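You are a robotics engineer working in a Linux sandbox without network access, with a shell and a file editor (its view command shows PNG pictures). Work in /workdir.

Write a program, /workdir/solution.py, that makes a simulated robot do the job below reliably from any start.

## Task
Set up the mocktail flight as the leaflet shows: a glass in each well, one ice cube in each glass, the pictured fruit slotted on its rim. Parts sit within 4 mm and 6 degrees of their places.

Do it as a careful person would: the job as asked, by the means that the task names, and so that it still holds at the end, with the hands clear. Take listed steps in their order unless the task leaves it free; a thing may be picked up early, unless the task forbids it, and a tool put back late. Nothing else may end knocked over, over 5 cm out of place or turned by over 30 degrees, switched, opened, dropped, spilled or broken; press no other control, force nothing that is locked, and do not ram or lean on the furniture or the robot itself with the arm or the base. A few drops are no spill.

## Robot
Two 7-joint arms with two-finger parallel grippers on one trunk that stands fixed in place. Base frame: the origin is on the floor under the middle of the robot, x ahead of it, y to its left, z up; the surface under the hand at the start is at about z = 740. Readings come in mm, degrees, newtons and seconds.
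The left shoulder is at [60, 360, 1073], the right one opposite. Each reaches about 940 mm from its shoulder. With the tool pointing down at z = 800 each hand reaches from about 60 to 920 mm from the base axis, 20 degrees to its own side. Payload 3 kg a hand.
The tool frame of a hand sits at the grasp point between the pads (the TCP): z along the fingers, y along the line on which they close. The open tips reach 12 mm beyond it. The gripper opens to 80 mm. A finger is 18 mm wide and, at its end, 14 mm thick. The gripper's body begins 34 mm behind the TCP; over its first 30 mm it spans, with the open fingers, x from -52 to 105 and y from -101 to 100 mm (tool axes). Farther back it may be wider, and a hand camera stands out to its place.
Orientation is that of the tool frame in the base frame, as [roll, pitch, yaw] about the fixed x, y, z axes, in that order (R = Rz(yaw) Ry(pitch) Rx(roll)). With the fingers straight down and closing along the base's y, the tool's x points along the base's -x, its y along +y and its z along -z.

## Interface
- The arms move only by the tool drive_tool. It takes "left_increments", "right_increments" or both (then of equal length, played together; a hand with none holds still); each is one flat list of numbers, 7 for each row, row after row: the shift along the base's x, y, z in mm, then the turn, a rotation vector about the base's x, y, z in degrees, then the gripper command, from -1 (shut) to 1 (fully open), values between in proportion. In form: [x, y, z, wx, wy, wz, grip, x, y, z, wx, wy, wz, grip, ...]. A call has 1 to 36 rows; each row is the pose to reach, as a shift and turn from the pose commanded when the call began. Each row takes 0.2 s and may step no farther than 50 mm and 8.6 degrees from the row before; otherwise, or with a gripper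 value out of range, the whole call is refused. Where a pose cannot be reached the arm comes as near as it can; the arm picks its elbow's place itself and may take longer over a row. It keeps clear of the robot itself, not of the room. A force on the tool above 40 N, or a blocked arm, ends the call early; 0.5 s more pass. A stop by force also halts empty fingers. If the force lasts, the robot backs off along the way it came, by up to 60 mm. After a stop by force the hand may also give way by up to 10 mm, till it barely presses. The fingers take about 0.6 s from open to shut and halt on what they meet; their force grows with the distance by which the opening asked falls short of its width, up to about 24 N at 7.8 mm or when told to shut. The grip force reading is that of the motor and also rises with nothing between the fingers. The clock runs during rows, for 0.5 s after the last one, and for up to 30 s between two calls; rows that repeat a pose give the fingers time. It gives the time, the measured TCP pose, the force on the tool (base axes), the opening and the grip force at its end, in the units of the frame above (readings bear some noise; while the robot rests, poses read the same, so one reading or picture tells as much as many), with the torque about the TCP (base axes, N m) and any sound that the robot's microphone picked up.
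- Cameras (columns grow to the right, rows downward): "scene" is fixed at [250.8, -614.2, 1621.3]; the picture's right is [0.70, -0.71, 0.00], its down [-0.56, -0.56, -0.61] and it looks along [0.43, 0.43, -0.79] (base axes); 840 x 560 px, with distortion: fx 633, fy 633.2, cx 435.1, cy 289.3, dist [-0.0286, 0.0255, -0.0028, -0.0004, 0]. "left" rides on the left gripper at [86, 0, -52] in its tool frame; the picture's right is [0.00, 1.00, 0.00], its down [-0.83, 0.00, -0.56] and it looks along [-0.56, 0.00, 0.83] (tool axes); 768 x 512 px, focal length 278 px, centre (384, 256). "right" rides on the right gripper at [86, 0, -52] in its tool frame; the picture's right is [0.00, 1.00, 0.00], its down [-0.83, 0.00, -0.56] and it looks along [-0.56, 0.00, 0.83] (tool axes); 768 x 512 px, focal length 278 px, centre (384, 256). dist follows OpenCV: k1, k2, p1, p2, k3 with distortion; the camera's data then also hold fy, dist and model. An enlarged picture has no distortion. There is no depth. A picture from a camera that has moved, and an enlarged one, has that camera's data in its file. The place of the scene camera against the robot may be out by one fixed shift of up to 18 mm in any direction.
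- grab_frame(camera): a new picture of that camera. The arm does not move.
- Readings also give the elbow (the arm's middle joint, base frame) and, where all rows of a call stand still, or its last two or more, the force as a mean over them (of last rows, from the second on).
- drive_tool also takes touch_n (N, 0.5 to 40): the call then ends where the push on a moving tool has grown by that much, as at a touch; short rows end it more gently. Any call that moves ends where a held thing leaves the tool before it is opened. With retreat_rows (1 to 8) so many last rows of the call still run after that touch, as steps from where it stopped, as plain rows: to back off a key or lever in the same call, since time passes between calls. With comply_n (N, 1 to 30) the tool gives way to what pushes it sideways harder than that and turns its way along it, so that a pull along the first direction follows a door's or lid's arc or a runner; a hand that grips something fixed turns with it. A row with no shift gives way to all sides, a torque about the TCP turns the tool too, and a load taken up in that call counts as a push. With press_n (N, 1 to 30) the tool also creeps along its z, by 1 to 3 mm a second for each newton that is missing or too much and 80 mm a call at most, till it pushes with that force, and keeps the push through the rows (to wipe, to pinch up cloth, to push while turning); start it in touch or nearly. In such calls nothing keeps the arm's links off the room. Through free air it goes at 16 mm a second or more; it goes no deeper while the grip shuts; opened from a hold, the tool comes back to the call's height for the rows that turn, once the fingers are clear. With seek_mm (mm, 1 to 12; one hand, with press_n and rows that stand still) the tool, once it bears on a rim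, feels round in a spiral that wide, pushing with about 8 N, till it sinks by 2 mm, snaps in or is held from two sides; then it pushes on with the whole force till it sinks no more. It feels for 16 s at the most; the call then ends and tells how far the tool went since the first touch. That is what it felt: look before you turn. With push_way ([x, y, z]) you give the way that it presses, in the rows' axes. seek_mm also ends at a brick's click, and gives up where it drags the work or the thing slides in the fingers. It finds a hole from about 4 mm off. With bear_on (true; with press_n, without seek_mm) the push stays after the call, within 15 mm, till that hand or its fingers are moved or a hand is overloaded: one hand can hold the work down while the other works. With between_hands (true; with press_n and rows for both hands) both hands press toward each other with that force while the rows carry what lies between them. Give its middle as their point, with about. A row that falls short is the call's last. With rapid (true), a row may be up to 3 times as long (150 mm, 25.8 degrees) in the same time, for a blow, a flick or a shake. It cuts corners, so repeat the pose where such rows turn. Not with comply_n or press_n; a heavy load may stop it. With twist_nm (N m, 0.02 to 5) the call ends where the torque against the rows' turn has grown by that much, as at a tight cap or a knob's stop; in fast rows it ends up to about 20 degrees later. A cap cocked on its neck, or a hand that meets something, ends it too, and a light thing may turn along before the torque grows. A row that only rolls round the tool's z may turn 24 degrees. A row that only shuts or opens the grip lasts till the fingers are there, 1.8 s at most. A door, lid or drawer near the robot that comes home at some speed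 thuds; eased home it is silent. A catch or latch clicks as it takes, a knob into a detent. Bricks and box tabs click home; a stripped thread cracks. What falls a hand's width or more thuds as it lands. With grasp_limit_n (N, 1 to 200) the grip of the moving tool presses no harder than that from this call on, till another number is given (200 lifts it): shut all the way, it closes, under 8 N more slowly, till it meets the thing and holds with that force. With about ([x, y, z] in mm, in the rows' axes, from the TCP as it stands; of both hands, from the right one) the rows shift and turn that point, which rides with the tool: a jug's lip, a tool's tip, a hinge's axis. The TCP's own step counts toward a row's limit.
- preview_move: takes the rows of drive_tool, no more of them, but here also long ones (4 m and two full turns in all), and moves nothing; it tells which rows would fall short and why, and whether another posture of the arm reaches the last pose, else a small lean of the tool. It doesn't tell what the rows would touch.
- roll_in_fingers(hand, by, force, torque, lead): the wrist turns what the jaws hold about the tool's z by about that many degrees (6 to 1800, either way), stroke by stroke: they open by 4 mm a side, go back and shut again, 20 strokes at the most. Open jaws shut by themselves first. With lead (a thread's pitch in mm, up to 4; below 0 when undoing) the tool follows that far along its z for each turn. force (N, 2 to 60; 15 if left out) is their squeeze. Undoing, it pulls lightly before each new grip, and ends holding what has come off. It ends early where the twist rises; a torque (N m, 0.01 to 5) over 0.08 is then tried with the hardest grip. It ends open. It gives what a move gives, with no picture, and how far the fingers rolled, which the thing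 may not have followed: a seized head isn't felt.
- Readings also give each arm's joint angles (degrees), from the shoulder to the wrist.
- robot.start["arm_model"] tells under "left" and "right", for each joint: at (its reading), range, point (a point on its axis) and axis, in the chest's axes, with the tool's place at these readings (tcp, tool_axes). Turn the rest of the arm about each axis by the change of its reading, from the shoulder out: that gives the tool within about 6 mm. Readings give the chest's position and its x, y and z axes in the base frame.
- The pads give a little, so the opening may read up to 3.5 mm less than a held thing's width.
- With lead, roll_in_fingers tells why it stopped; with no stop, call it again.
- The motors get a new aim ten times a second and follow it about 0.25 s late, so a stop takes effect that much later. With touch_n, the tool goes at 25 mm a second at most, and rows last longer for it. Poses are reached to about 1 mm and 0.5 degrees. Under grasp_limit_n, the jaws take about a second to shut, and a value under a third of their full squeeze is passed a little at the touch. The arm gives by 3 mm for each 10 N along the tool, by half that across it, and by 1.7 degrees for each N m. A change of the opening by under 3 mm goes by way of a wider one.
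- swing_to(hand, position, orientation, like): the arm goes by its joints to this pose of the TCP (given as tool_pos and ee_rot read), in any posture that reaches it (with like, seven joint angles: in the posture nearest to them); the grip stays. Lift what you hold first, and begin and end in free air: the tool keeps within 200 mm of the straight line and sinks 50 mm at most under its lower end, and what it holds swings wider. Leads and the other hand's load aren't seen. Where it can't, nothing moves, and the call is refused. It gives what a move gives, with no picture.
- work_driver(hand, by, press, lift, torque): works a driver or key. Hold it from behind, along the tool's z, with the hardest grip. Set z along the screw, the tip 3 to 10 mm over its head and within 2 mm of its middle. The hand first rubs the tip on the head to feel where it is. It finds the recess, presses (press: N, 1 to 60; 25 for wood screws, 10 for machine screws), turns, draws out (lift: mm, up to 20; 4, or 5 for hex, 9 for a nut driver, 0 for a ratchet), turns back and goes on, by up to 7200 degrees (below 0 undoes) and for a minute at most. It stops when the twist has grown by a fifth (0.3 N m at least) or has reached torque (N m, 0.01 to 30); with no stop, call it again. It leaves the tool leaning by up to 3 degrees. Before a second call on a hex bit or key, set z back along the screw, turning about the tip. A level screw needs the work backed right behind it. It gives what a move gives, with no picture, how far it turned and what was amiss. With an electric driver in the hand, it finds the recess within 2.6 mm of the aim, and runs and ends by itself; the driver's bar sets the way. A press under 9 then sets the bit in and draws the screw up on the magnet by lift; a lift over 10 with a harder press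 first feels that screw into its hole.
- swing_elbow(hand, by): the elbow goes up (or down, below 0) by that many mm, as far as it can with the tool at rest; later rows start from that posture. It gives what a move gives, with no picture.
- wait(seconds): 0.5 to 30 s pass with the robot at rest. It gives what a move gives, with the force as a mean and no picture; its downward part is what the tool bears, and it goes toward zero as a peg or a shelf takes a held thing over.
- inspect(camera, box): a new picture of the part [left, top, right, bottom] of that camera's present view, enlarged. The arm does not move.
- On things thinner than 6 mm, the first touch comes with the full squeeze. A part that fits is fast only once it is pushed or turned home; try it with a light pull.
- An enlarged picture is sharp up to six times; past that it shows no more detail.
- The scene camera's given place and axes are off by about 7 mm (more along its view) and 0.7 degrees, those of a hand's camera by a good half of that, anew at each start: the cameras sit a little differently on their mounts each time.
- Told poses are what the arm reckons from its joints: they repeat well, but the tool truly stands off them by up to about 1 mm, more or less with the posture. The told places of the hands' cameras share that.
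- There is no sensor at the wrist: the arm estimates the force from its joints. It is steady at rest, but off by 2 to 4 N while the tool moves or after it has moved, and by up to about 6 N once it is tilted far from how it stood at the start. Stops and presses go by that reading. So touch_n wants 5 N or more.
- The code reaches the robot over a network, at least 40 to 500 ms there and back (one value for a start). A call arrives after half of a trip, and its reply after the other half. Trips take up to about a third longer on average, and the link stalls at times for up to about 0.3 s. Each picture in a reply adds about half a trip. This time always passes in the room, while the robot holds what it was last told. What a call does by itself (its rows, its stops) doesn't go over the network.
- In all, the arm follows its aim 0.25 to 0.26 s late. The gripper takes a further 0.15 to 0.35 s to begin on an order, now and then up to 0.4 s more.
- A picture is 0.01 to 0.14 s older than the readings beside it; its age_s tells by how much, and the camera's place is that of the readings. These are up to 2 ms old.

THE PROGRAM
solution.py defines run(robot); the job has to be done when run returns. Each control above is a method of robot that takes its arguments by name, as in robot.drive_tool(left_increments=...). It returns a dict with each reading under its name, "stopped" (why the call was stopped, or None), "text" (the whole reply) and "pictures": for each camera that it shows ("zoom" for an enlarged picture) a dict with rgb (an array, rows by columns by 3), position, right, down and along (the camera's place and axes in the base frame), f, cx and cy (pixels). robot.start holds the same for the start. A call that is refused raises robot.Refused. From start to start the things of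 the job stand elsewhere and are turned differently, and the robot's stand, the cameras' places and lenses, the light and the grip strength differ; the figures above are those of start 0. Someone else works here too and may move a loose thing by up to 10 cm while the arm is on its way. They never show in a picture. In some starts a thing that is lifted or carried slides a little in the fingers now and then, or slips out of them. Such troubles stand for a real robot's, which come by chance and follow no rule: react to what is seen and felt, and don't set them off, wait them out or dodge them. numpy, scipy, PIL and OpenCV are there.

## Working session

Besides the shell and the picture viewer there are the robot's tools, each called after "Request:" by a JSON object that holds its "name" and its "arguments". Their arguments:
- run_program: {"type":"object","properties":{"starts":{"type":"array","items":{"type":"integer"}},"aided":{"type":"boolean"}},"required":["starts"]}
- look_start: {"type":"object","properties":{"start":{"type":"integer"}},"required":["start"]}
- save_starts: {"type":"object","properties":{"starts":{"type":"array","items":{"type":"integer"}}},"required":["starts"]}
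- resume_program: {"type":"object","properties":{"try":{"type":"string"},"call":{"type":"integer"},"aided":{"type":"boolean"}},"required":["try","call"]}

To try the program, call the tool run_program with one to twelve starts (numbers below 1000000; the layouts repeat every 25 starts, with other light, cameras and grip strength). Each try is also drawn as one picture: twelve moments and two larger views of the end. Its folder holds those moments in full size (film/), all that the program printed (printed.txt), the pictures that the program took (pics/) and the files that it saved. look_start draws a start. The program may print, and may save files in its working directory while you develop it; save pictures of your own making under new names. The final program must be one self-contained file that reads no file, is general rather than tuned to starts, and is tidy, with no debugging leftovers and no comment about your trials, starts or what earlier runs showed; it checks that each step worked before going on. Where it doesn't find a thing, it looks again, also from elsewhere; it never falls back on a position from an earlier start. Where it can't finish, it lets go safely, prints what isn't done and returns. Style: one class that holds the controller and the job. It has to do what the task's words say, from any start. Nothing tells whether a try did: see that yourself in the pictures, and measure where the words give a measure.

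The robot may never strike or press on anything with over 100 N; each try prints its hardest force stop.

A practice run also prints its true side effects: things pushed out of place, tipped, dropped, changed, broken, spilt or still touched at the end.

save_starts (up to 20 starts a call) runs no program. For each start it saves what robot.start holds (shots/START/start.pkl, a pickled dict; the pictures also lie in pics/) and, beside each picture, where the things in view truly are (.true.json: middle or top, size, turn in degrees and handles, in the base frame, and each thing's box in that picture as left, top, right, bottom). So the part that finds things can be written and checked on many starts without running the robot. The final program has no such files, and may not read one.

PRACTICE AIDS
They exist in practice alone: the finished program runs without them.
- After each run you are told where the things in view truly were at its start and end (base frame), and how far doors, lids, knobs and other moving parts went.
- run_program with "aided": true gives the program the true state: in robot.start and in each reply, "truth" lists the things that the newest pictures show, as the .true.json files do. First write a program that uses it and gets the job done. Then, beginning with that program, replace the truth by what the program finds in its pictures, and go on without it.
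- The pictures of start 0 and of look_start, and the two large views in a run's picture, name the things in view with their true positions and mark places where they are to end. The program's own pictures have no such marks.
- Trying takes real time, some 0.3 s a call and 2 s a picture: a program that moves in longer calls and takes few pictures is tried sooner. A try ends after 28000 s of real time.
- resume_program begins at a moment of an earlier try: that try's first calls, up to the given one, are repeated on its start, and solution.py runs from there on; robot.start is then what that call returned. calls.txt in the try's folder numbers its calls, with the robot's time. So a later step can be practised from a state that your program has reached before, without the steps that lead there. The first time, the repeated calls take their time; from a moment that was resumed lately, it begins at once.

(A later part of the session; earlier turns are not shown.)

```bash
cd /workdir && ls -la . dev tmp | head -120 && cat dev/p0_head.py
```

```text
.:
total 36
drwxr-xr-x  8 agent agent 4096 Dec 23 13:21 .
drwxr-xr-x 22 root  root  4096 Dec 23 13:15 ..
drwxr-xr-x  2 agent agent 4096 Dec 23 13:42 dev
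drwxr-xr-x  2 agent agent 4096 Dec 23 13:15 pics
drwxr-xr-x 19 agent agent 4096 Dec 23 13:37 runs
drwxr-xr-x 17 agent agent 4096 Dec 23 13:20 shots
-rw-r--r--  1 agent agent 3591 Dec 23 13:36 solution.py
drwxr-xr-x  3 agent agent 4096 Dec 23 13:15 start0
drwxr-xr-x  2 agent agent 4096 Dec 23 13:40 tmp

dev:
total 84
drwxr-xr-x 2 agent agent  4096 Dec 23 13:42 .
drwxr-xr-x 8 agent agent  4096 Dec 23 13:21 ..
-rw-r--r-- 1 agent agent  5122 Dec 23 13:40 ba.py
-rw-r--r-- 1 agent agent  2672 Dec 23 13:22 base.py
-rw-r--r-- 1 agent agent   859 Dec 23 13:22 e1.py
-rw-r--r-- 1 agent agent  1923 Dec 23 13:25 e2.py
-rw-r--r-- 1 agent agent  1369 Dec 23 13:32 e3.py
-rw-r--r-- 1 agent agent   919 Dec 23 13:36 e4.py
-rw-r--r-- 1 agent agent   483 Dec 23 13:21 mont.py
-rw-r--r-- 1 agent agent  4736 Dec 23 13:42 p0_head.py
-rw-r--r-- 1 agent agent 23803 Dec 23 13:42 p2_see.py
-rw-r--r-- 1 agent agent  2353 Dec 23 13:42 tp.py
-rw-r--r-- 1 agent agent   312 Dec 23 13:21 truth.py
-rw-r--r-- 1 agent agent  1603 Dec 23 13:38 util.py

tmp:
total 2536
drwxr-xr-x 2 agent agent    4096 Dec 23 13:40 .
drwxr-xr-x 8 agent agent    4096 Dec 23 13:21 ..
-rw-r--r-- 1 agent agent 1793352 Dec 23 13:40 a.png
-rw-r--r-- 1 agent agent  787322 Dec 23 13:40 b.png
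-rw-r--r-- 1 agent agent    2146 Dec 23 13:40 ba.pkl
"""Sets up the mocktail flight: glasses into the wells, an ice cube into each, fruit onto the rims.

Lengths are in mm and angles in degrees, in the base frame. The hands work leaning
forward with their cameras on top, which lets them reach the wells and see straight down.
"""
from itertools import product
from types import SimpleNamespace as Record

import cv2
import numpy as np
from scipy.ndimage import gaussian_filter1d, maximum_filter
from scipy.optimize import least_squares
from scipy.spatial.transform import Rotation

UP = np.array([0.0, 0.0, 1.0])
SIDE = {"right": -1, "left": 1}

# The arms.
SHOULDER = np.array([60.0, 360.0, 1073.0])
UPPER_ARM, FOREARM, FOREARM_KINK = 326.6, 392.8, 12.1
HAND_LENGTH, WRIST_OFFSET = 207.0, 88.0
CAMERA = np.array([86.0, 0.0, -52.0])
LOOK_TILT = 34

# The table and what stands on it. The board's x runs away from its handle, the rack's along its fins.
TABLE = 740.0
MAP_X, MAP_Y, MAP_CELL = (440, 1120), (-860, 860), 2.0
BOARD_HALF, BOARD_TOP = (270.0, 58.0), TABLE + 20
WELL_PITCH, WELL_Y, WELL_RADIUS, WELL_FLOOR, PICTURE_Y = 88.0, 19.0, 23.1, TABLE + 12, -27.0
RACK_HALF, RACK_TOP, FIN_TOP, FIN_YS, FIN_HALF = (60.0, 120.0), TABLE + 8, TABLE + 48, (85, 0, -85), 55.0
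TRAY_HALF, TRAY_FLOOR, TRAY_TOP = (90.0, 62.0), TABLE + 4, TABLE + 14

# The parts. A glass's origin is the middle of its rim, a cube's its middle, and a
# fruit's the end of its slot, with x square to its faces and the slot opening downward.
GLASS_HEIGHT, GLASS_RADIUS, GLASS_DEPTH, RIM_RADII = 75.0, 25.5, 64.0, (22.8, 25.0)
CUBE_HALF = np.array([11.0, 11.0, 10.0])
FRUIT_HALF_THICKNESS, FRUIT_SEAT = 4.0, 23.4
FRUITS = {  # in the order of their pictures, from the board's handle on
    "lime": Record(radius=23.0, wedge=False, peel=(70, 145, 60), flesh=(150, 190, 80)),
    "watermelon": Record(radius=25.5, wedge=True, peel=(60, 115, 72), flesh=(210, 70, 75)),
    "lemon": Record(radius=25.0, wedge=False, peel=(215, 195, 55), flesh=(215, 200, 100)),
    "kiwi": Record(radius=22.0, wedge=False, peel=(130, 98, 70), flesh=(105, 175, 45)),
    "orange": Record(radius=28.0, wedge=False, peel=(230, 125, 45), flesh=(230, 150, 45)),
    "pineapple": Record(radius=25.5, wedge=True, peel=(145, 118, 68), flesh=(215, 180, 70)),
}
FRUIT_STEPS = (("lime", "watermelon", "lemon"), ("kiwi", "orange", "pineapple"))

# How the colour changes from outside a curve to inside it.
ANY, LIGHTER, DARKER, WARMER = (0, 0, 0), (0.58, 0.58, 0.58), (-0.58, -0.58, -0.58), (0.7, 0, -0.7)


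def turn(vector):
    return Rotation.from_rotvec(vector, degrees=True).as_matrix()


def turn_vector(matrix):
    return Rotation.from_matrix(matrix).as_rotvec(degrees=True)


def yawed(angle):
    return turn(UP * angle)


def yaw_of(rot):
    """Heading of a frame, from its y axis, which stays level when the frame leans forward."""
    return np.degrees(np.arctan2(-rot[0, 1], rot[1, 1]))


def lean_of(rot):
    return np.degrees(np.arccos(np.clip(rot[2, 2], -1, 1)))


def wrap(angle, period):
    return (angle + period / 2) % period - period / 2


def tool_rot(heading, tilt):
    """Fingers down, leaning toward the heading by tilt, closing on a level line."""
    return yawed(heading) @ turn([0, -tilt, 0]) @ turn([180, 0, 0])


def at_height(point, z):
    return np.array([point[0], point[1], z], float)


def apart(a, b):
    return float(np.hypot(a[0] - b[0], a[1] - b[1]))


def unit(vectors):
    return vectors / (np.linalg.norm(vectors, axis=-1, keepdims=True) + 1e-9)


def lattice(*axes):
    return np.array(list(product(*axes)), float)


def thing_at(kind, pos, yaw=0.0):
    return Record(kind=kind, pos=np.array(pos, float), rot=yawed(yaw), quality=0.0)


def to_world(frame, points):
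    return np.asarray(points, float) @ frame.rot.T + frame.pos


def to_local(frame, points):
    return (np.asarray(points, float) - frame.pos) @ frame.rot


def circle(centre, radius, count=32):
    angles = np.arange(count) * 2 * np.pi / count
    return np.array(centre, float) + radius * np.stack([np.cos(angles), np.sin(angles), 0 * angles], 1)


def curve(corners, tint, spacing=2.5, closed=True):
    """Rows of point, tangent and tint along a polyline that has its inside to the left, as seen."""
    corners = np.asarray(corners, float)
    ends = np.roll(corners, -1, 0) if closed else corners[1:]
    rows = []
    for a, b in zip(corners, ends):
        count = max(1, round(np.linalg.norm(b - a) / spacing))
        rows += [[*(a + (b - a) * (k + 0.5) / count), *unit(b - a), *tint] for k in range(count)]
    return np.array(rows)


def sample(image, pixels):
    pixels = np.asarray(pixels, np.float32)
    return cv2.remap(image, pixels[..., 0], pixels[..., 1], cv2.INTER_LINEAR, borderMode=cv2.BORDER_REPLICATE)
```

```bash
cd /workdir && cat dev/p2_see.py && cat dev/tp.py
```

```text
    # ---------------------------------------------------------------- pictures

    def make_view(self, hand, picture, width):
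        """A picture with its corrected camera and a mask of what the own hand leaves free."""
        told = np.array([picture["right"], picture["down"], picture["along"]], float)
        view = Record(rgb=np.asarray(picture["rgb"], np.float32), eye=np.array(picture["position"], float),
                      axes=told, f=picture["f"], centre=np.array([picture["cx"], picture["cy"]]) - 0.5)
        mount = self.mount[hand]
        rot = turn(turn_vector(told.T @ mount.rot.T))
        view.hand, view.width, view.tool = hand, width, Record(pos=view.eye - rot @ mount.pos, rot=rot)
        view.picture = picture
        view = self.corrected(view, self.camera_fix[hand])
        view.free = np.pad(np.ones(np.subtract(view.rgb.shape[:2], 8), np.uint8), 4)
        palm_row = self.project(view, to_world(view.tool, [[20, 0, -34], [24, 0, -60]]))[:, 1].min()
        view.free[max(0, int(palm_row) - 4):] = 0
        for block in self.finger_blocks(width):
            view = self.without(view, to_world(view.tool, block))
        return view

    @staticmethod
    def corrected(view, fix):
        return Record(**{**vars(view), "eye": view.eye + fix[:3] @ view.axes, "axes": turn(fix[3:]) @ view.axes})

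    def without(self, view, corners):
        """The view with the hull of these corners masked out."""
        hull = cv2.convexHull(np.round(self.project(view, corners)).astype(np.int32))
        free = cv2.polylines(cv2.fillConvexPoly(view.free.copy(), hull, 0), [hull], True, 0, 7)
        return Record(**{**vars(view), "free": free})

    def look(self, hand, at=None, zoom=2.0):
        """A new view from the hand's camera, enlarged round a point if one is given."""
        width = self.state[hand + "_grip_width"]
        if at is None:
            return self.make_view(hand, self.robot.grab_frame(camera=hand)["pictures"][hand], width)
        mount = self.mount[hand]
        ray = to_local(mount, to_local(self.tool(hand), at))
        half = mount.size / 2 / zoom
        middle = np.clip(mount.size / 2 + mount.f * ray[:2] / ray[2], half, mount.size - half)
        box = [int(v) for v in (*(middle - half), *(middle + half))]
        return self.make_view(hand, self.robot.inspect(camera=hand, box=box)["pictures"]["zoom"], width)

    @staticmethod
    def project(view, points):
        rays = (points - view.eye) @ view.axes.T
        return view.centre + view.f * rays[..., :2] / np.maximum(rays[..., 2:], 1.0)

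    def shown(self, view, points):
        return sample(view.free, self.project(view, points)[None])[0] > 0

    def colour_at(self, view, points):
        return np.median(sample(view.rgb, self.project(view, points)[None])[0], axis=0)

    @staticmethod
    def plane(xs, ys, z, cell):
        x, y = np.meshgrid(np.arange(*xs, cell), np.arange(*ys, cell), indexing="ij")
        return np.stack([x, y, np.full(x.shape, z)], -1)

    def mosaic(self, views, z):
        """The level plane z in colour, each cell from the view most nearly above it."""
        cells = self.plane(MAP_X, MAP_Y, z, MAP_CELL)
        image, nearest = np.zeros(cells.shape, np.float32), np.full(cells.shape[:2], np.inf)
        for view in views:
            pixels = self.project(view, cells)
            distance = np.linalg.norm((cells - view.eye)[..., :2], axis=-1)
            better = (sample(view.free, pixels) > 0) & (distance < nearest)
            image[better] = sample(cv2.GaussianBlur(view.rgb, (0, 0), 1.0), pixels)[better]
            nearest[better] = distance[better]
        return cells, image

    @staticmethod
    def warmth(rgb):
        return np.log((rgb[..., 0] + 5) / (rgb[..., 2] + 5))

    # ---------------------------------------------------------------- shapes

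    @staticmethod
    def finger_blocks(width):
        blocks = []
        for side in (-1, 1):
            pad = lattice((-9, 9), (-0.5, 15), (-6, 12))
            shank = np.vstack([lattice((-10, 10), (7, 16), (-6,)), lattice((-11, 11), (14, 28), (-28, -36))])
            blocks += [(block + [0, width / 2, 0]) * [1, side, 1] for block in (pad, shank)]
        return blocks

    @staticmethod
    def fruit_profile(kind):
        """The convex outline of a fruit in its middle plane."""
        fruit = FRUITS[kind]
        if fruit.wedge:
            across = np.linspace(-fruit.radius, fruit.radius, 11)
            top = [(0, y, 18 - 6 * (y / fruit.radius) ** 2) for y in across]
            return np.array([(0, -8.5, -30), *top, (0, 8.5, -30)])
        angles = np.radians(np.linspace(-168, 168, 29))
        return np.stack([0 * angles, fruit.radius * np.sin(angles), fruit.radius * np.cos(angles) - 3], 1)

    def corners(self, kind):
        """Points whose hull is the part."""
        if kind == "glass":
            return np.vstack([circle([0, 0, 0], GLASS_RADIUS + 0.5), circle([0, 0, -GLASS_HEIGHT], 24)])
        if kind == "cube":
            signs = lattice((-1, 1), (-1, 1), (-1, 1))
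            return np.vstack([signs * (CUBE_HALF - 1.5 * (1 - axis)) for axis in np.eye(3)])
        return np.vstack([self.fruit_profile(kind) + [side * FRUIT_HALF_THICKNESS, 0, 0] for side in (-1, 1)])

    @staticmethod
    def silhouette(corners, eye):
        along = unit(corners.mean(0) - eye)
        right = unit(np.cross(along, [0.31, 0.83, 0.17]))
        rays = (corners - eye) @ np.array([right, np.cross(along, right), along]).T
        flat = (1000 * rays[:, :2] / rays[:, 2:]).astype(np.float32)
        return corners[cv2.convexHull(flat, clockwise=True, returnPoints=False)[:, 0]]

    @staticmethod
    def averted(rows, eye):
        """Those points of a top edge whose wall is turned away from the eye, so that the edge is sharp."""
        outward = np.cross(rows[:, 3:6], UP)
        return rows[((rows[:, :3] - eye) * outward).sum(1) > -5]

    def edges_of(self, kind, eye):
        """The edges that a thing shows to an eye, both in the thing's frame."""
        if kind == "glass":
            inner, outer = (circle([0, 0, 0], radius, 40) for radius in RIM_RADII)
            return np.vstack([curve(inner, LIGHTER, 4), curve(outer, DARKER, 4)])
        if kind == "cube":
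            return curve(self.silhouette(self.corners(kind), eye), LIGHTER, 1.5)
        if kind == "board":
            x, y = BOARD_HALF
            rows = [self.averted(curve([(-x, -y, 0), (x, -y, 0), (x, y, 0), (-x, y, 0)], WARMER, 9), eye)]
            for well in range(6):
                hole = circle([WELL_PITCH * (well - 2.5), WELL_Y, 0], WELL_RADIUS, 24)
                rows.append(self.averted(curve(hole[::-1], (0.8, 0.5, 0.2), 6), eye))
            round_pictures = ((0, 14.4, (0, 0.8, 0.6)), (2, 14.9, (0, 1, 0)),
                              (3, 14.5, (-0.6, 0.8, 0)), (4, 14.6, (0, 0.7, 0.7)))
            for well, radius, tint in round_pictures:
                rows.append(curve(circle([WELL_PITCH * (well - 2.5), PICTURE_Y, 0.7], radius, 24), tint, 6))
            return np.vstack(rows)
        if kind == "rack":
            x, y = RACK_HALF
            top = FIN_TOP - RACK_TOP
            rows = [self.averted(curve([(-x, -y, 0), (x, -y, 0), (x, y, 0), (-x, y, 0)], (0.9, 0.3, -0.2), 4), eye)]
            for fin, side in product(FIN_YS, (-1.5, 1.5)):
                ends = [(-FIN_HALF, fin + side, top), (FIN_HALF, fin + side, top)]
                rows.append(self.averted(curve(ends if side < 0 else ends[::-1], ANY, 6, closed=False), eye))
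            return np.vstack(rows)
        outline = curve(self.silhouette(self.corners(kind), eye), ANY, 2)
        rows = [outline[(abs(outline[:, 1]) > 5) | (outline[:, 2] > 0)]]
        if abs(eye[0]) > 0.2 * np.linalg.norm(eye):
            face = [np.sign(eye[0]) * FRUIT_HALF_THICKNESS, 0, 0]
            mouth = self.fruit_profile(kind)[0, 2]
            slot = [(0, -4.6, mouth), (0, -2.1, mouth + 6), (0, -2.1, 0),
                    (0, 2.1, 0), (0, 2.1, mouth + 6), (0, 4.6, mouth)]
            rows.append(curve(np.add(slot, face), ANY, 2, closed=False))
        return np.vstack(rows)

    @staticmethod
    def pad_edges():
        """The edges of the black pads of the fully open fingers, in the tool frame."""
        lines = (((8.8, 49.3, 7), (8.8, 49.3, -5)), ((7, 47.75, -6), (-7, 47.75, -6)),
                 ((-8.8, 47.5, -5.4), (-8.8, 42.5, -5.4)), ((6.5, 42.5, 11.5), (6.5, 48.5, 11.5)))
        return np.vstack([curve(np.multiply(ends, [1, side, 1])[::-side], DARKER, 1.2, closed=False)
                          for ends in lines for side in (-1, 1)])

    # ---------------------------------------------------------------- fitting shapes to pictures

    def trace(self, view, frame, rows):
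        """Where edge rows fall in the picture, and the direction there toward their outside."""
        pixels = self.project(view, to_world(frame, rows[:, :3]))
        along = unit(self.project(view, to_world(frame, rows[:, :3] + 0.3 * rows[:, 3:6])) - pixels)
        return pixels, np.stack([-along[:, 1], along[:, 0]], 1)

    @staticmethod
    def contrast(change, tints):
        return np.where(tints.any(-1), (change * tints).sum(-1), np.linalg.norm(change, axis=-1))

    def find_edges(self, view, frame, rows, reach):
        """For each edge row, the best edge in the picture within reach (mm) across it."""
        pixels, outward = self.trace(view, frame, rows)
        scale = view.f / np.median((to_world(frame, rows[:, :3]) - view.eye) @ view.axes[2])
        span = max(1.5, reach * scale)
        steps = np.arange(-np.ceil(span) - 2, np.ceil(span) + 2.1, 0.5)
        lines = pixels[:, None] + outward[:, None] * steps[:, None]
        along = outward[:, None, ::-1] * [1, -1]
        profiles = sum(sample(view.rgb, lines + k * along) for k in (-1.5, 0, 1.5)) / 3
        change = -10 * gaussian_filter1d(profiles, 2, axis=1, order=1)
        strength = self.contrast(change, rows[:, None, 6:])
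        peaks = (strength >= np.roll(strength, 1, 1)) & (strength >= np.roll(strength, -1, 1))
        merit = np.where(peaks & (abs(steps) <= span), strength * np.exp(-0.7 * (steps / span) ** 2), 0)
        best = np.clip(merit.argmax(1), 1, len(steps) - 2)
        before, top, after = (strength[np.arange(len(best)), best + k] for k in (-1, 0, 1))
        offset = steps[best] + 0.25 * np.clip((before - after) / (before - 2 * top + after - 1e-6), -1, 1)
        seen = sample(view.free, pixels[None])[0] > 0
        sharp = seen & (merit.max(1) > 0) & (top > 7)
        return Record(pixels=pixels + outward * offset[:, None], outward=outward, seen=seen, sharp=sharp,
                      close=sharp & (abs(offset) < max(1.1, 0.55 * scale)))

    def align(self, scene, start, spread, reach):
        """Parameters for which scene(parameters), a list of view, frame and edge rows, meets the pictures' edges."""
        found = [self.find_edges(*sight, reach) for sight in scene(start)]

        def misfit(parameters):
            gaps = [((self.project(view, to_world(frame, rows[:, :3])) - edges.pixels) * edges.outward).sum(1)[edges.sharp]
                    for (view, frame, rows), edges in zip(scene(parameters), found)]
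            return np.concatenate([*gaps, parameters / spread])

        return least_squares(misfit, start, loss="cauchy", f_scale=max(0.6, reach), max_nfev=12).x

    def search(self, view, frame, rows, shifts, blur):
        """Edge contrast of a shape for each of many shifts; blur is the edges' tolerated error in pixels."""
        outward = self.trace(view, frame, rows)[1] * 1.2 * blur
        pixels = self.project(view, to_world(frame, rows[:, :3]) + shifts[:, None])
        image = cv2.GaussianBlur(view.rgb, (0, 0), 0.6 * blur)
        merit = np.tanh(self.contrast(sample(image, pixels - outward) - sample(image, pixels + outward), rows[:, 6:]) / 45)
        seen = sample(view.free, pixels) > 0
        return (merit * seen).sum(1) / np.maximum(seen.sum(1), len(rows) / 3)

    def fit(self, view, thing, within=0.0, yaws=(0,), spread=(20, 20, 0.01, 0.01, 0.01, 20)):
        """The thing where the view shows it, with the share of its edges that were found as its quality.

        It is sought so far round and at these turns; spread tells how freely it may shift and turn from there.
        """
        if within:
            step = max(1.0, within / 14)
            shifts = lattice(*[np.arange(-within, within + 0.1, step)] * 2, (0,))
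            blur = max(1.2, 0.7 * step * view.f / np.linalg.norm(thing.pos - view.eye))
            trials = []
            for yaw in yaws:
                trial = Record(kind=thing.kind, pos=thing.pos, rot=yawed(yaw) @ thing.rot)
                merit = self.search(view, trial, self.edges_of(thing.kind, to_local(trial, view.eye)), shifts, blur)
                trial.pos, trial.merit = thing.pos + shifts[merit.argmax()], merit.max()
                trials.append(trial)
            thing = max(trials, key=lambda trial: trial.merit)

        def posed(change):
            return Record(kind=thing.kind, pos=thing.pos + change[:3], rot=turn(change[3:]) @ thing.rot)

        change = np.zeros(6)
        for reach in (2.2, 1.4, 0.8):
            rows = self.edges_of(thing.kind, to_local(posed(change), view.eye))
            change = self.align(lambda c: [(view, posed(c), rows)], change, np.array(spread, float), reach)
        result = posed(change)
        edges = self.find_edges(view, result, rows, 0.8)
        result.seen = edges.seen.mean()
        result.quality = edges.close.sum() / max(edges.seen.sum(), 20)
        return result

    # ---------------------------------------------------------------- finding things

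    def find_rectangle(self, cells, likeness, half, kind):
        """The rectangle of this size that is most like on the inside and least on the outside of each side."""
        size = int(np.hypot(*likeness.shape))
        a, b = (int(round(h / MAP_CELL)) for h in half)
        best = None
        for yaw in np.arange(0, 180, 1.5):
            warp = cv2.getRotationMatrix2D((likeness.shape[1] / 2, likeness.shape[0] / 2), -yaw, 1)
            warp[:, 2] += (size - np.array(likeness.shape[::-1])) / 2
            turned = cv2.warpAffine(likeness.astype(np.float32), warp, (size, size))
            sides = []
            for axis, reach, band in ((0, a, cv2.blur(turned, (2 * b - 9, 3))), (1, b, cv2.blur(turned, (3, 2 * a - 9)))):
                step = np.roll(band, 2, axis) - np.roll(band, -2, axis)
                sides += [np.roll(step, -reach, axis), -np.roll(step, reach, axis)]
            merit = (sum(sides) + np.minimum(sides[0], sides[1]) + np.minimum(sides[2], sides[3])) / 6
            _, top, _, spot = cv2.minMaxLoc(merit)
            if best is None or top > best.quality:
                column, row = cv2.invertAffineTransform(warp) @ [*spot, 1]
                best = thing_at(kind, cells[0, 0] + MAP_CELL * np.array([row, column, 0]), wrap(yaw, 180))
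                best.quality = top
        return best

    def calibrate_on_pads(self, view):
        """A first correction of a hand's camera, from where it sees its own finger pads."""
        shifts = lattice(np.arange(-13, 13.1), np.arange(-13, 13.1), np.arange(-21, 21.1, 1.5))
        merit = self.search(view, view.tool, self.pad_edges(), -shifts @ view.axes, 3.0)
        self.camera_fix[view.hand] = self.camera_fix[view.hand] + [*shifts[merit.argmax()], 0, 0, 0]

    def calibrate_on_board(self, views, pad_views):
        """Corrects both cameras and the board's pose together, from the pads and the board's edges."""
        first = {hand: 3 + 6 * k for k, hand in enumerate(SIDE)}
        sights = [(view, self.edges_of("board", to_local(self.board, view.eye))) for view in views]
        pads = self.pad_edges()

        def board(p):
            return thing_at("board", self.board.pos + [p[0], p[1], 0], yaw_of(self.board.rot) + p[2])

        def scene(p):
            def fixed(view):
                return self.corrected(view, p[first[view.hand]:][:6])
            return ([(fixed(view), board(p), rows) for view, rows in sights]
                    + [(fixed(view), view.tool, pads) for view in pad_views])

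        p = np.zeros(15)
        for reach in (5, 3, 2, 1, 0.7):
            p = self.align(scene, p, np.array([20, 20, 5] + [5, 5, 5, 0.5, 0.5, 0.5] * 2), reach)
        self.board = board(p)
        for hand in SIDE:
            self.camera_fix[hand] = self.camera_fix[hand] + p[first[hand]:][:6]

    def best_fit(self, views, thing, **options):
        """The fit in the better of the two views that show the thing most fully and squarely."""
        def merit(view):
            rows = self.edges_of(thing.kind, to_local(thing, view.eye))
            return self.shown(view, to_world(thing, rows[:, :3])).mean() - apart(view.eye, thing.pos) / 1500
        fits = [self.fit(view, thing, **options) for view in sorted(views, key=merit)[-2:]]
        return max(fits, key=lambda fit: fit.quality + 0.3 * fit.seen)

    def find_board(self, views):
        cells, image = self.mosaic(views, BOARD_TOP)
        rough = self.find_rectangle(cells, np.clip((self.warmth(image) - 0.2) / 0.3, 0, 1), BOARD_HALF, "board")
        ways = [thing_at("board", rough.pos, yaw_of(rough.rot) + half_turn) for half_turn in (0, 180)]
        board = max((self.best_fit(views, way, within=6, yaws=(-1, 0, 1)) for way in ways), key=lambda b: b.quality)
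        return board if rough.quality > 0.25 and board.quality > 0.35 else None

    def find_furnishings(self, views):
        """Notes the table's outline, the rack, the tray and the leaflet."""
        cells, image = self.mosaic(views, RACK_TOP)
        warmth, light = self.warmth(image), image.mean(-1)
        inner = (abs(cells[..., 0] - 780) < 200) & (abs(cells[..., 1]) < 450) & (light > 0)
        cloth = np.percentile(warmth[inner], 30)
        blue = cv2.morphologyEx((warmth < cloth + 0.14).astype(np.uint8), cv2.MORPH_OPEN, np.ones((7, 7)))
        outline = max(cv2.findContours(blue, cv2.RETR_EXTERNAL, cv2.CHAIN_APPROX_SIMPLE)[0], key=cv2.contourArea)
        outline = cv2.convexHull(outline)
        self.table = cells[outline[:, 0, 1], outline[:, 0, 0], :2].astype(np.float32)
        on_table = cv2.erode(cv2.fillConvexPoly(np.zeros_like(blue), outline, 1), np.ones((7, 7))) > 0
        beside_board = (abs(to_local(self.board, cells)[..., :2]) > np.add(BOARD_HALF, 6)).any(-1)
        bare = np.clip((warmth - cloth - 0.08) / 0.2, 0, 1) * on_table * beside_board
        shade = np.log((image[..., 0] + 5) / np.median(image[..., 0][blue > 0]))

        rough = self.find_rectangle(cells, bare * np.clip(shade / 0.3 + 0.3, 0, 1), RACK_HALF, "rack")
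        self.rack = self.best_fit(views, rough, within=6, yaws=(-2, -1, 0, 1, 2)) if rough.quality > 0.25 else None

        dark = np.log(np.median(image[..., 2][blue > 0]) / (image[..., 2] + 5))
        tray = self.find_rectangle(cells, np.clip(dark / 0.6, 0, 1) * (warmth < 0.25) * on_table, TRAY_HALF, "tray")
        self.tray = tray if tray.quality > 0.12 else None

        behind = cells[..., 0] > self.board.pos[0] + 40
        paper = cv2.morphologyEx(((bare > 0.6) & (shade > 0.35) & behind).astype(np.uint8), cv2.MORPH_OPEN, np.ones((5, 5)))
        count, labels, stats, _ = cv2.connectedComponentsWithStats(cv2.dilate(paper, np.ones((3, 3))))
        self.leaflet = None
        if count > 1 and stats[1:, cv2.CC_STAT_WIDTH].max() > 60:
            sheet = labels == 1 + stats[1:, cv2.CC_STAT_AREA].argmax()
            columns = np.flatnonzero(sheet.any(0))
            front = cells[sheet[:, columns].argmax(0), columns]
            middle = front[len(front) // 4:-(len(front) // 4)]
            line = np.polyfit(middle[:, 1], middle[:, 0], 1)
            foot = front[abs(np.polyval(line, front[:, 1]) - front[:, 0]) < 12]
            if len(foot) > 40:
                self.leaflet = thing_at("leaflet", foot.mean(0), -np.degrees(np.arctan(line[0])))
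                self.leaflet.half_width = apart(foot[0], foot[-1]) / 2 + 4

    def spots(self, view, z, channel, radii, merit_of, least):
        """Places on the plane z where the picture, read at these radii all round, has the sought look."""
        reach = 1.2 * (view.eye[2] - z)
        cells = self.plane(view.eye[0] + np.array([-0.7, 0.8]) * reach, view.eye[1] + np.array([-1, 1]) * reach, z, 1.0)
        pixels = self.project(view, cells)
        image = np.log(sample(cv2.GaussianBlur(channel, (0, 0), 0.6), pixels) + 12)
        image[sample(view.free, pixels) == 0] = np.nan
        merit = np.zeros(image.shape)
        for direction in circle([0, 0, 0], 1, 24)[:, :2]:
            rings = [np.roll(image, tuple(-np.round(direction * radius).astype(int)), (0, 1)) for radius in radii]
            merit += np.nan_to_num(np.clip(merit_of(*rings), -0.3, 1)) / 24
        return cells[(merit > least) & (merit == maximum_filter(merit, 21))]

    @staticmethod
    def distinct(things, gap):
        kept = []
        for thing in sorted(things, key=lambda t: -t.quality):
            if all(apart(thing.pos, other.pos) > gap for other in kept):
                kept.append(thing)
        return kept

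    def on_table(self, point, margin):
        return cv2.pointPolygonTest(self.table, (float(point[0]), float(point[1])), True) > margin

    def ground(self, point):
        """Height of the surface on which a thing at this place lies."""
        for base, half, z in ((self.board, BOARD_HALF, BOARD_TOP), (self.rack, RACK_HALF, RACK_TOP),
                              (self.tray, TRAY_HALF, TRAY_FLOOR)):
            if base and (abs(to_local(base, point)[:2]) < half).all():
                return z
        return TABLE

    def find_glasses(self, views):
        """The glasses that stand beside the board, by their dark rims."""
        rough = [thing_at("glass", spot) for view in views
                 for spot in self.spots(view, TABLE + GLASS_HEIGHT, view.rgb.mean(-1), (20.5, 24, 27.5),
                                        lambda inside, rim, outside: (np.minimum(inside, outside) - rim) / 0.2, 0.4)]
        fits = [self.best_fit(views, glass, within=4) for glass in self.distinct(rough, 5)
                if self.on_table(glass.pos, 0) and self.ground(glass.pos) != BOARD_TOP]
        return self.distinct([glass for glass in fits if glass.quality > 0.6], 45)

    def is_icy(self, view, cube):
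        colour = self.colour_at(view, to_world(cube, lattice((-6, 0, 6), (-6, 0, 6), (8,))))
        return colour.min() > 0.68 * colour.max() and colour.min() > 60

    def find_cubes(self, views):
        """The cubes that lie in the open, as small white patches."""
        rough = [thing_at("cube", at_height(spot, self.ground(spot) + CUBE_HALF[2])) for view in views
                 for spot in self.spots(view, TABLE + 13, cv2.GaussianBlur(view.rgb.min(-1), (0, 0), 1.5), (0, 7, 21),
                                        lambda middle, inside, outside: (np.minimum(middle, inside) - outside) / 0.7, 0.33)
                 if self.on_table(spot, -10) and self.is_icy(view, thing_at("cube", spot - 3 * UP))]
        fits = [self.best_fit(views, cube, within=7, yaws=range(-45, 45, 10)) for cube in self.distinct(rough, 7)]
        return self.distinct([cube for cube in fits if cube.quality > 0.7], 20)

    def peel_of(self, view, fruit):
        """Which fruit has a peel of the colour that this one shows on its top."""
        def hue(colour):
            colour = np.array(colour, float)
            return unit(colour - 0.8 * colour.min())
        top = self.fruit_profile(fruit.kind)
        seen = hue(self.colour_at(view, to_world(fruit, top[(abs(top[:, 1]) < 17) & (top[:, 2] > 0)])))
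        return min(FRUITS, key=lambda kind: np.linalg.norm(seen - hue(FRUITS[kind].peel)))

import sys,time; sys.path.insert(0,'dev')
from util import logs,pickle,save
src=open('dev/p0_head.py').read()+'class F:\n'+open('dev/p2_see.py').read()
exec(src)
g,XS=pickle.load(open('tmp/ba.pkl','rb'))
np.set_printoptions(suppress=True,precision=1,linewidth=200)
for s,L,T in logs():
    if len(sys.argv)>1 and str(s) not in sys.argv[1:]: continue
    t0=time.process_time()
    f=F(); f.camera_fix={h:np.zeros(6) for h in SIDE}; f.mount={}
    for p in L:
        if p['tag']=='D':
            o,R=p['pose']; f.mount[p['hand']]=Record(pos=R.T@(p['position']-o),rot=R.T@np.array([p['right'],p['down'],p['along']]).T)
    mk=lambda tags:[f.make_view(p['hand'],p,80) for p in L if p['tag'] in tags]
    for v in mk('F'): f.calibrate_on_pads(v)
    f.board=f.find_board(mk('ABCD')); q=f.board.quality
    f.calibrate_on_board(mk('ABCD'),mk('F')); V=mk('ABCD')
    print(s,'q%.2f'%q,'cal',np.r_[f.board.pos[:2],yaw_of(f.board.rot),f.camera_fix['left'],f.camera_fix['right']]-XS[s])
    f.find_furnishings(V)
    k=[t for t in T if 'kiwi' in t['name']][0]
    print('  rack',to_world(f.rack,[-36,0,37])-k['centre'],'%.1f q%.2f'%(yaw_of(f.rack.rot)-90-k['yaw'],f.rack.quality),'tray',f.tray and (f.tray.pos,round(yaw_of(f.tray.rot)),round(f.tray.quality,2)),'leaf',f.leaflet and (f.leaflet.pos,round(yaw_of(f.leaflet.rot)),round(f.leaflet.half_width)))
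    for name,found in (('glass',f.find_glasses(V)),('cube',f.find_cubes(V))):
        out=[]
        for x in found:
            t=min([t for t in T if name in t['name']],key=lambda t:apart(t['centre'],x.pos)); d=apart(t['centre'],x.pos)
            out.append(('%.1f'%d+('/%.0f/%.0f'%(wrap(yaw_of(x.rot)-t['yaw'],90),x.pos[2]-t['centre'][2]) if name=='cube' else '') if d<15 else str(x.pos[:2].astype(int)))+' q%.2f'%x.quality)
        print('  ',name,len(found),', '.join(out))
    out=[]
    for kind,(x,y) in zip(FRUITS,((36,85),(-36,85),(36,-85),(-36,0),(-36,-85),(36,0))):
        t=thing_at(kind,to_world(f.rack,[x,y,40]),yaw_of(f.rack.rot)); r=f.best_fit(V,t,within=4)
        v=min(V,key=lambda v:apart(v.eye,t.pos)); top=f.fruit_profile(kind)
        out.append('%s %.1f q%.2f %s'%(f.peel_of(v,r)==kind,apart(r.pos,t.pos),r.quality,f.colour_at(v,to_world(r,top[(abs(top[:,1])<17)&(top[:,2]>0)])).astype(int)))
    print('  ',', '.join(out).replace('True ',''),'t%.0f'%(time.process_time()-t0))
```

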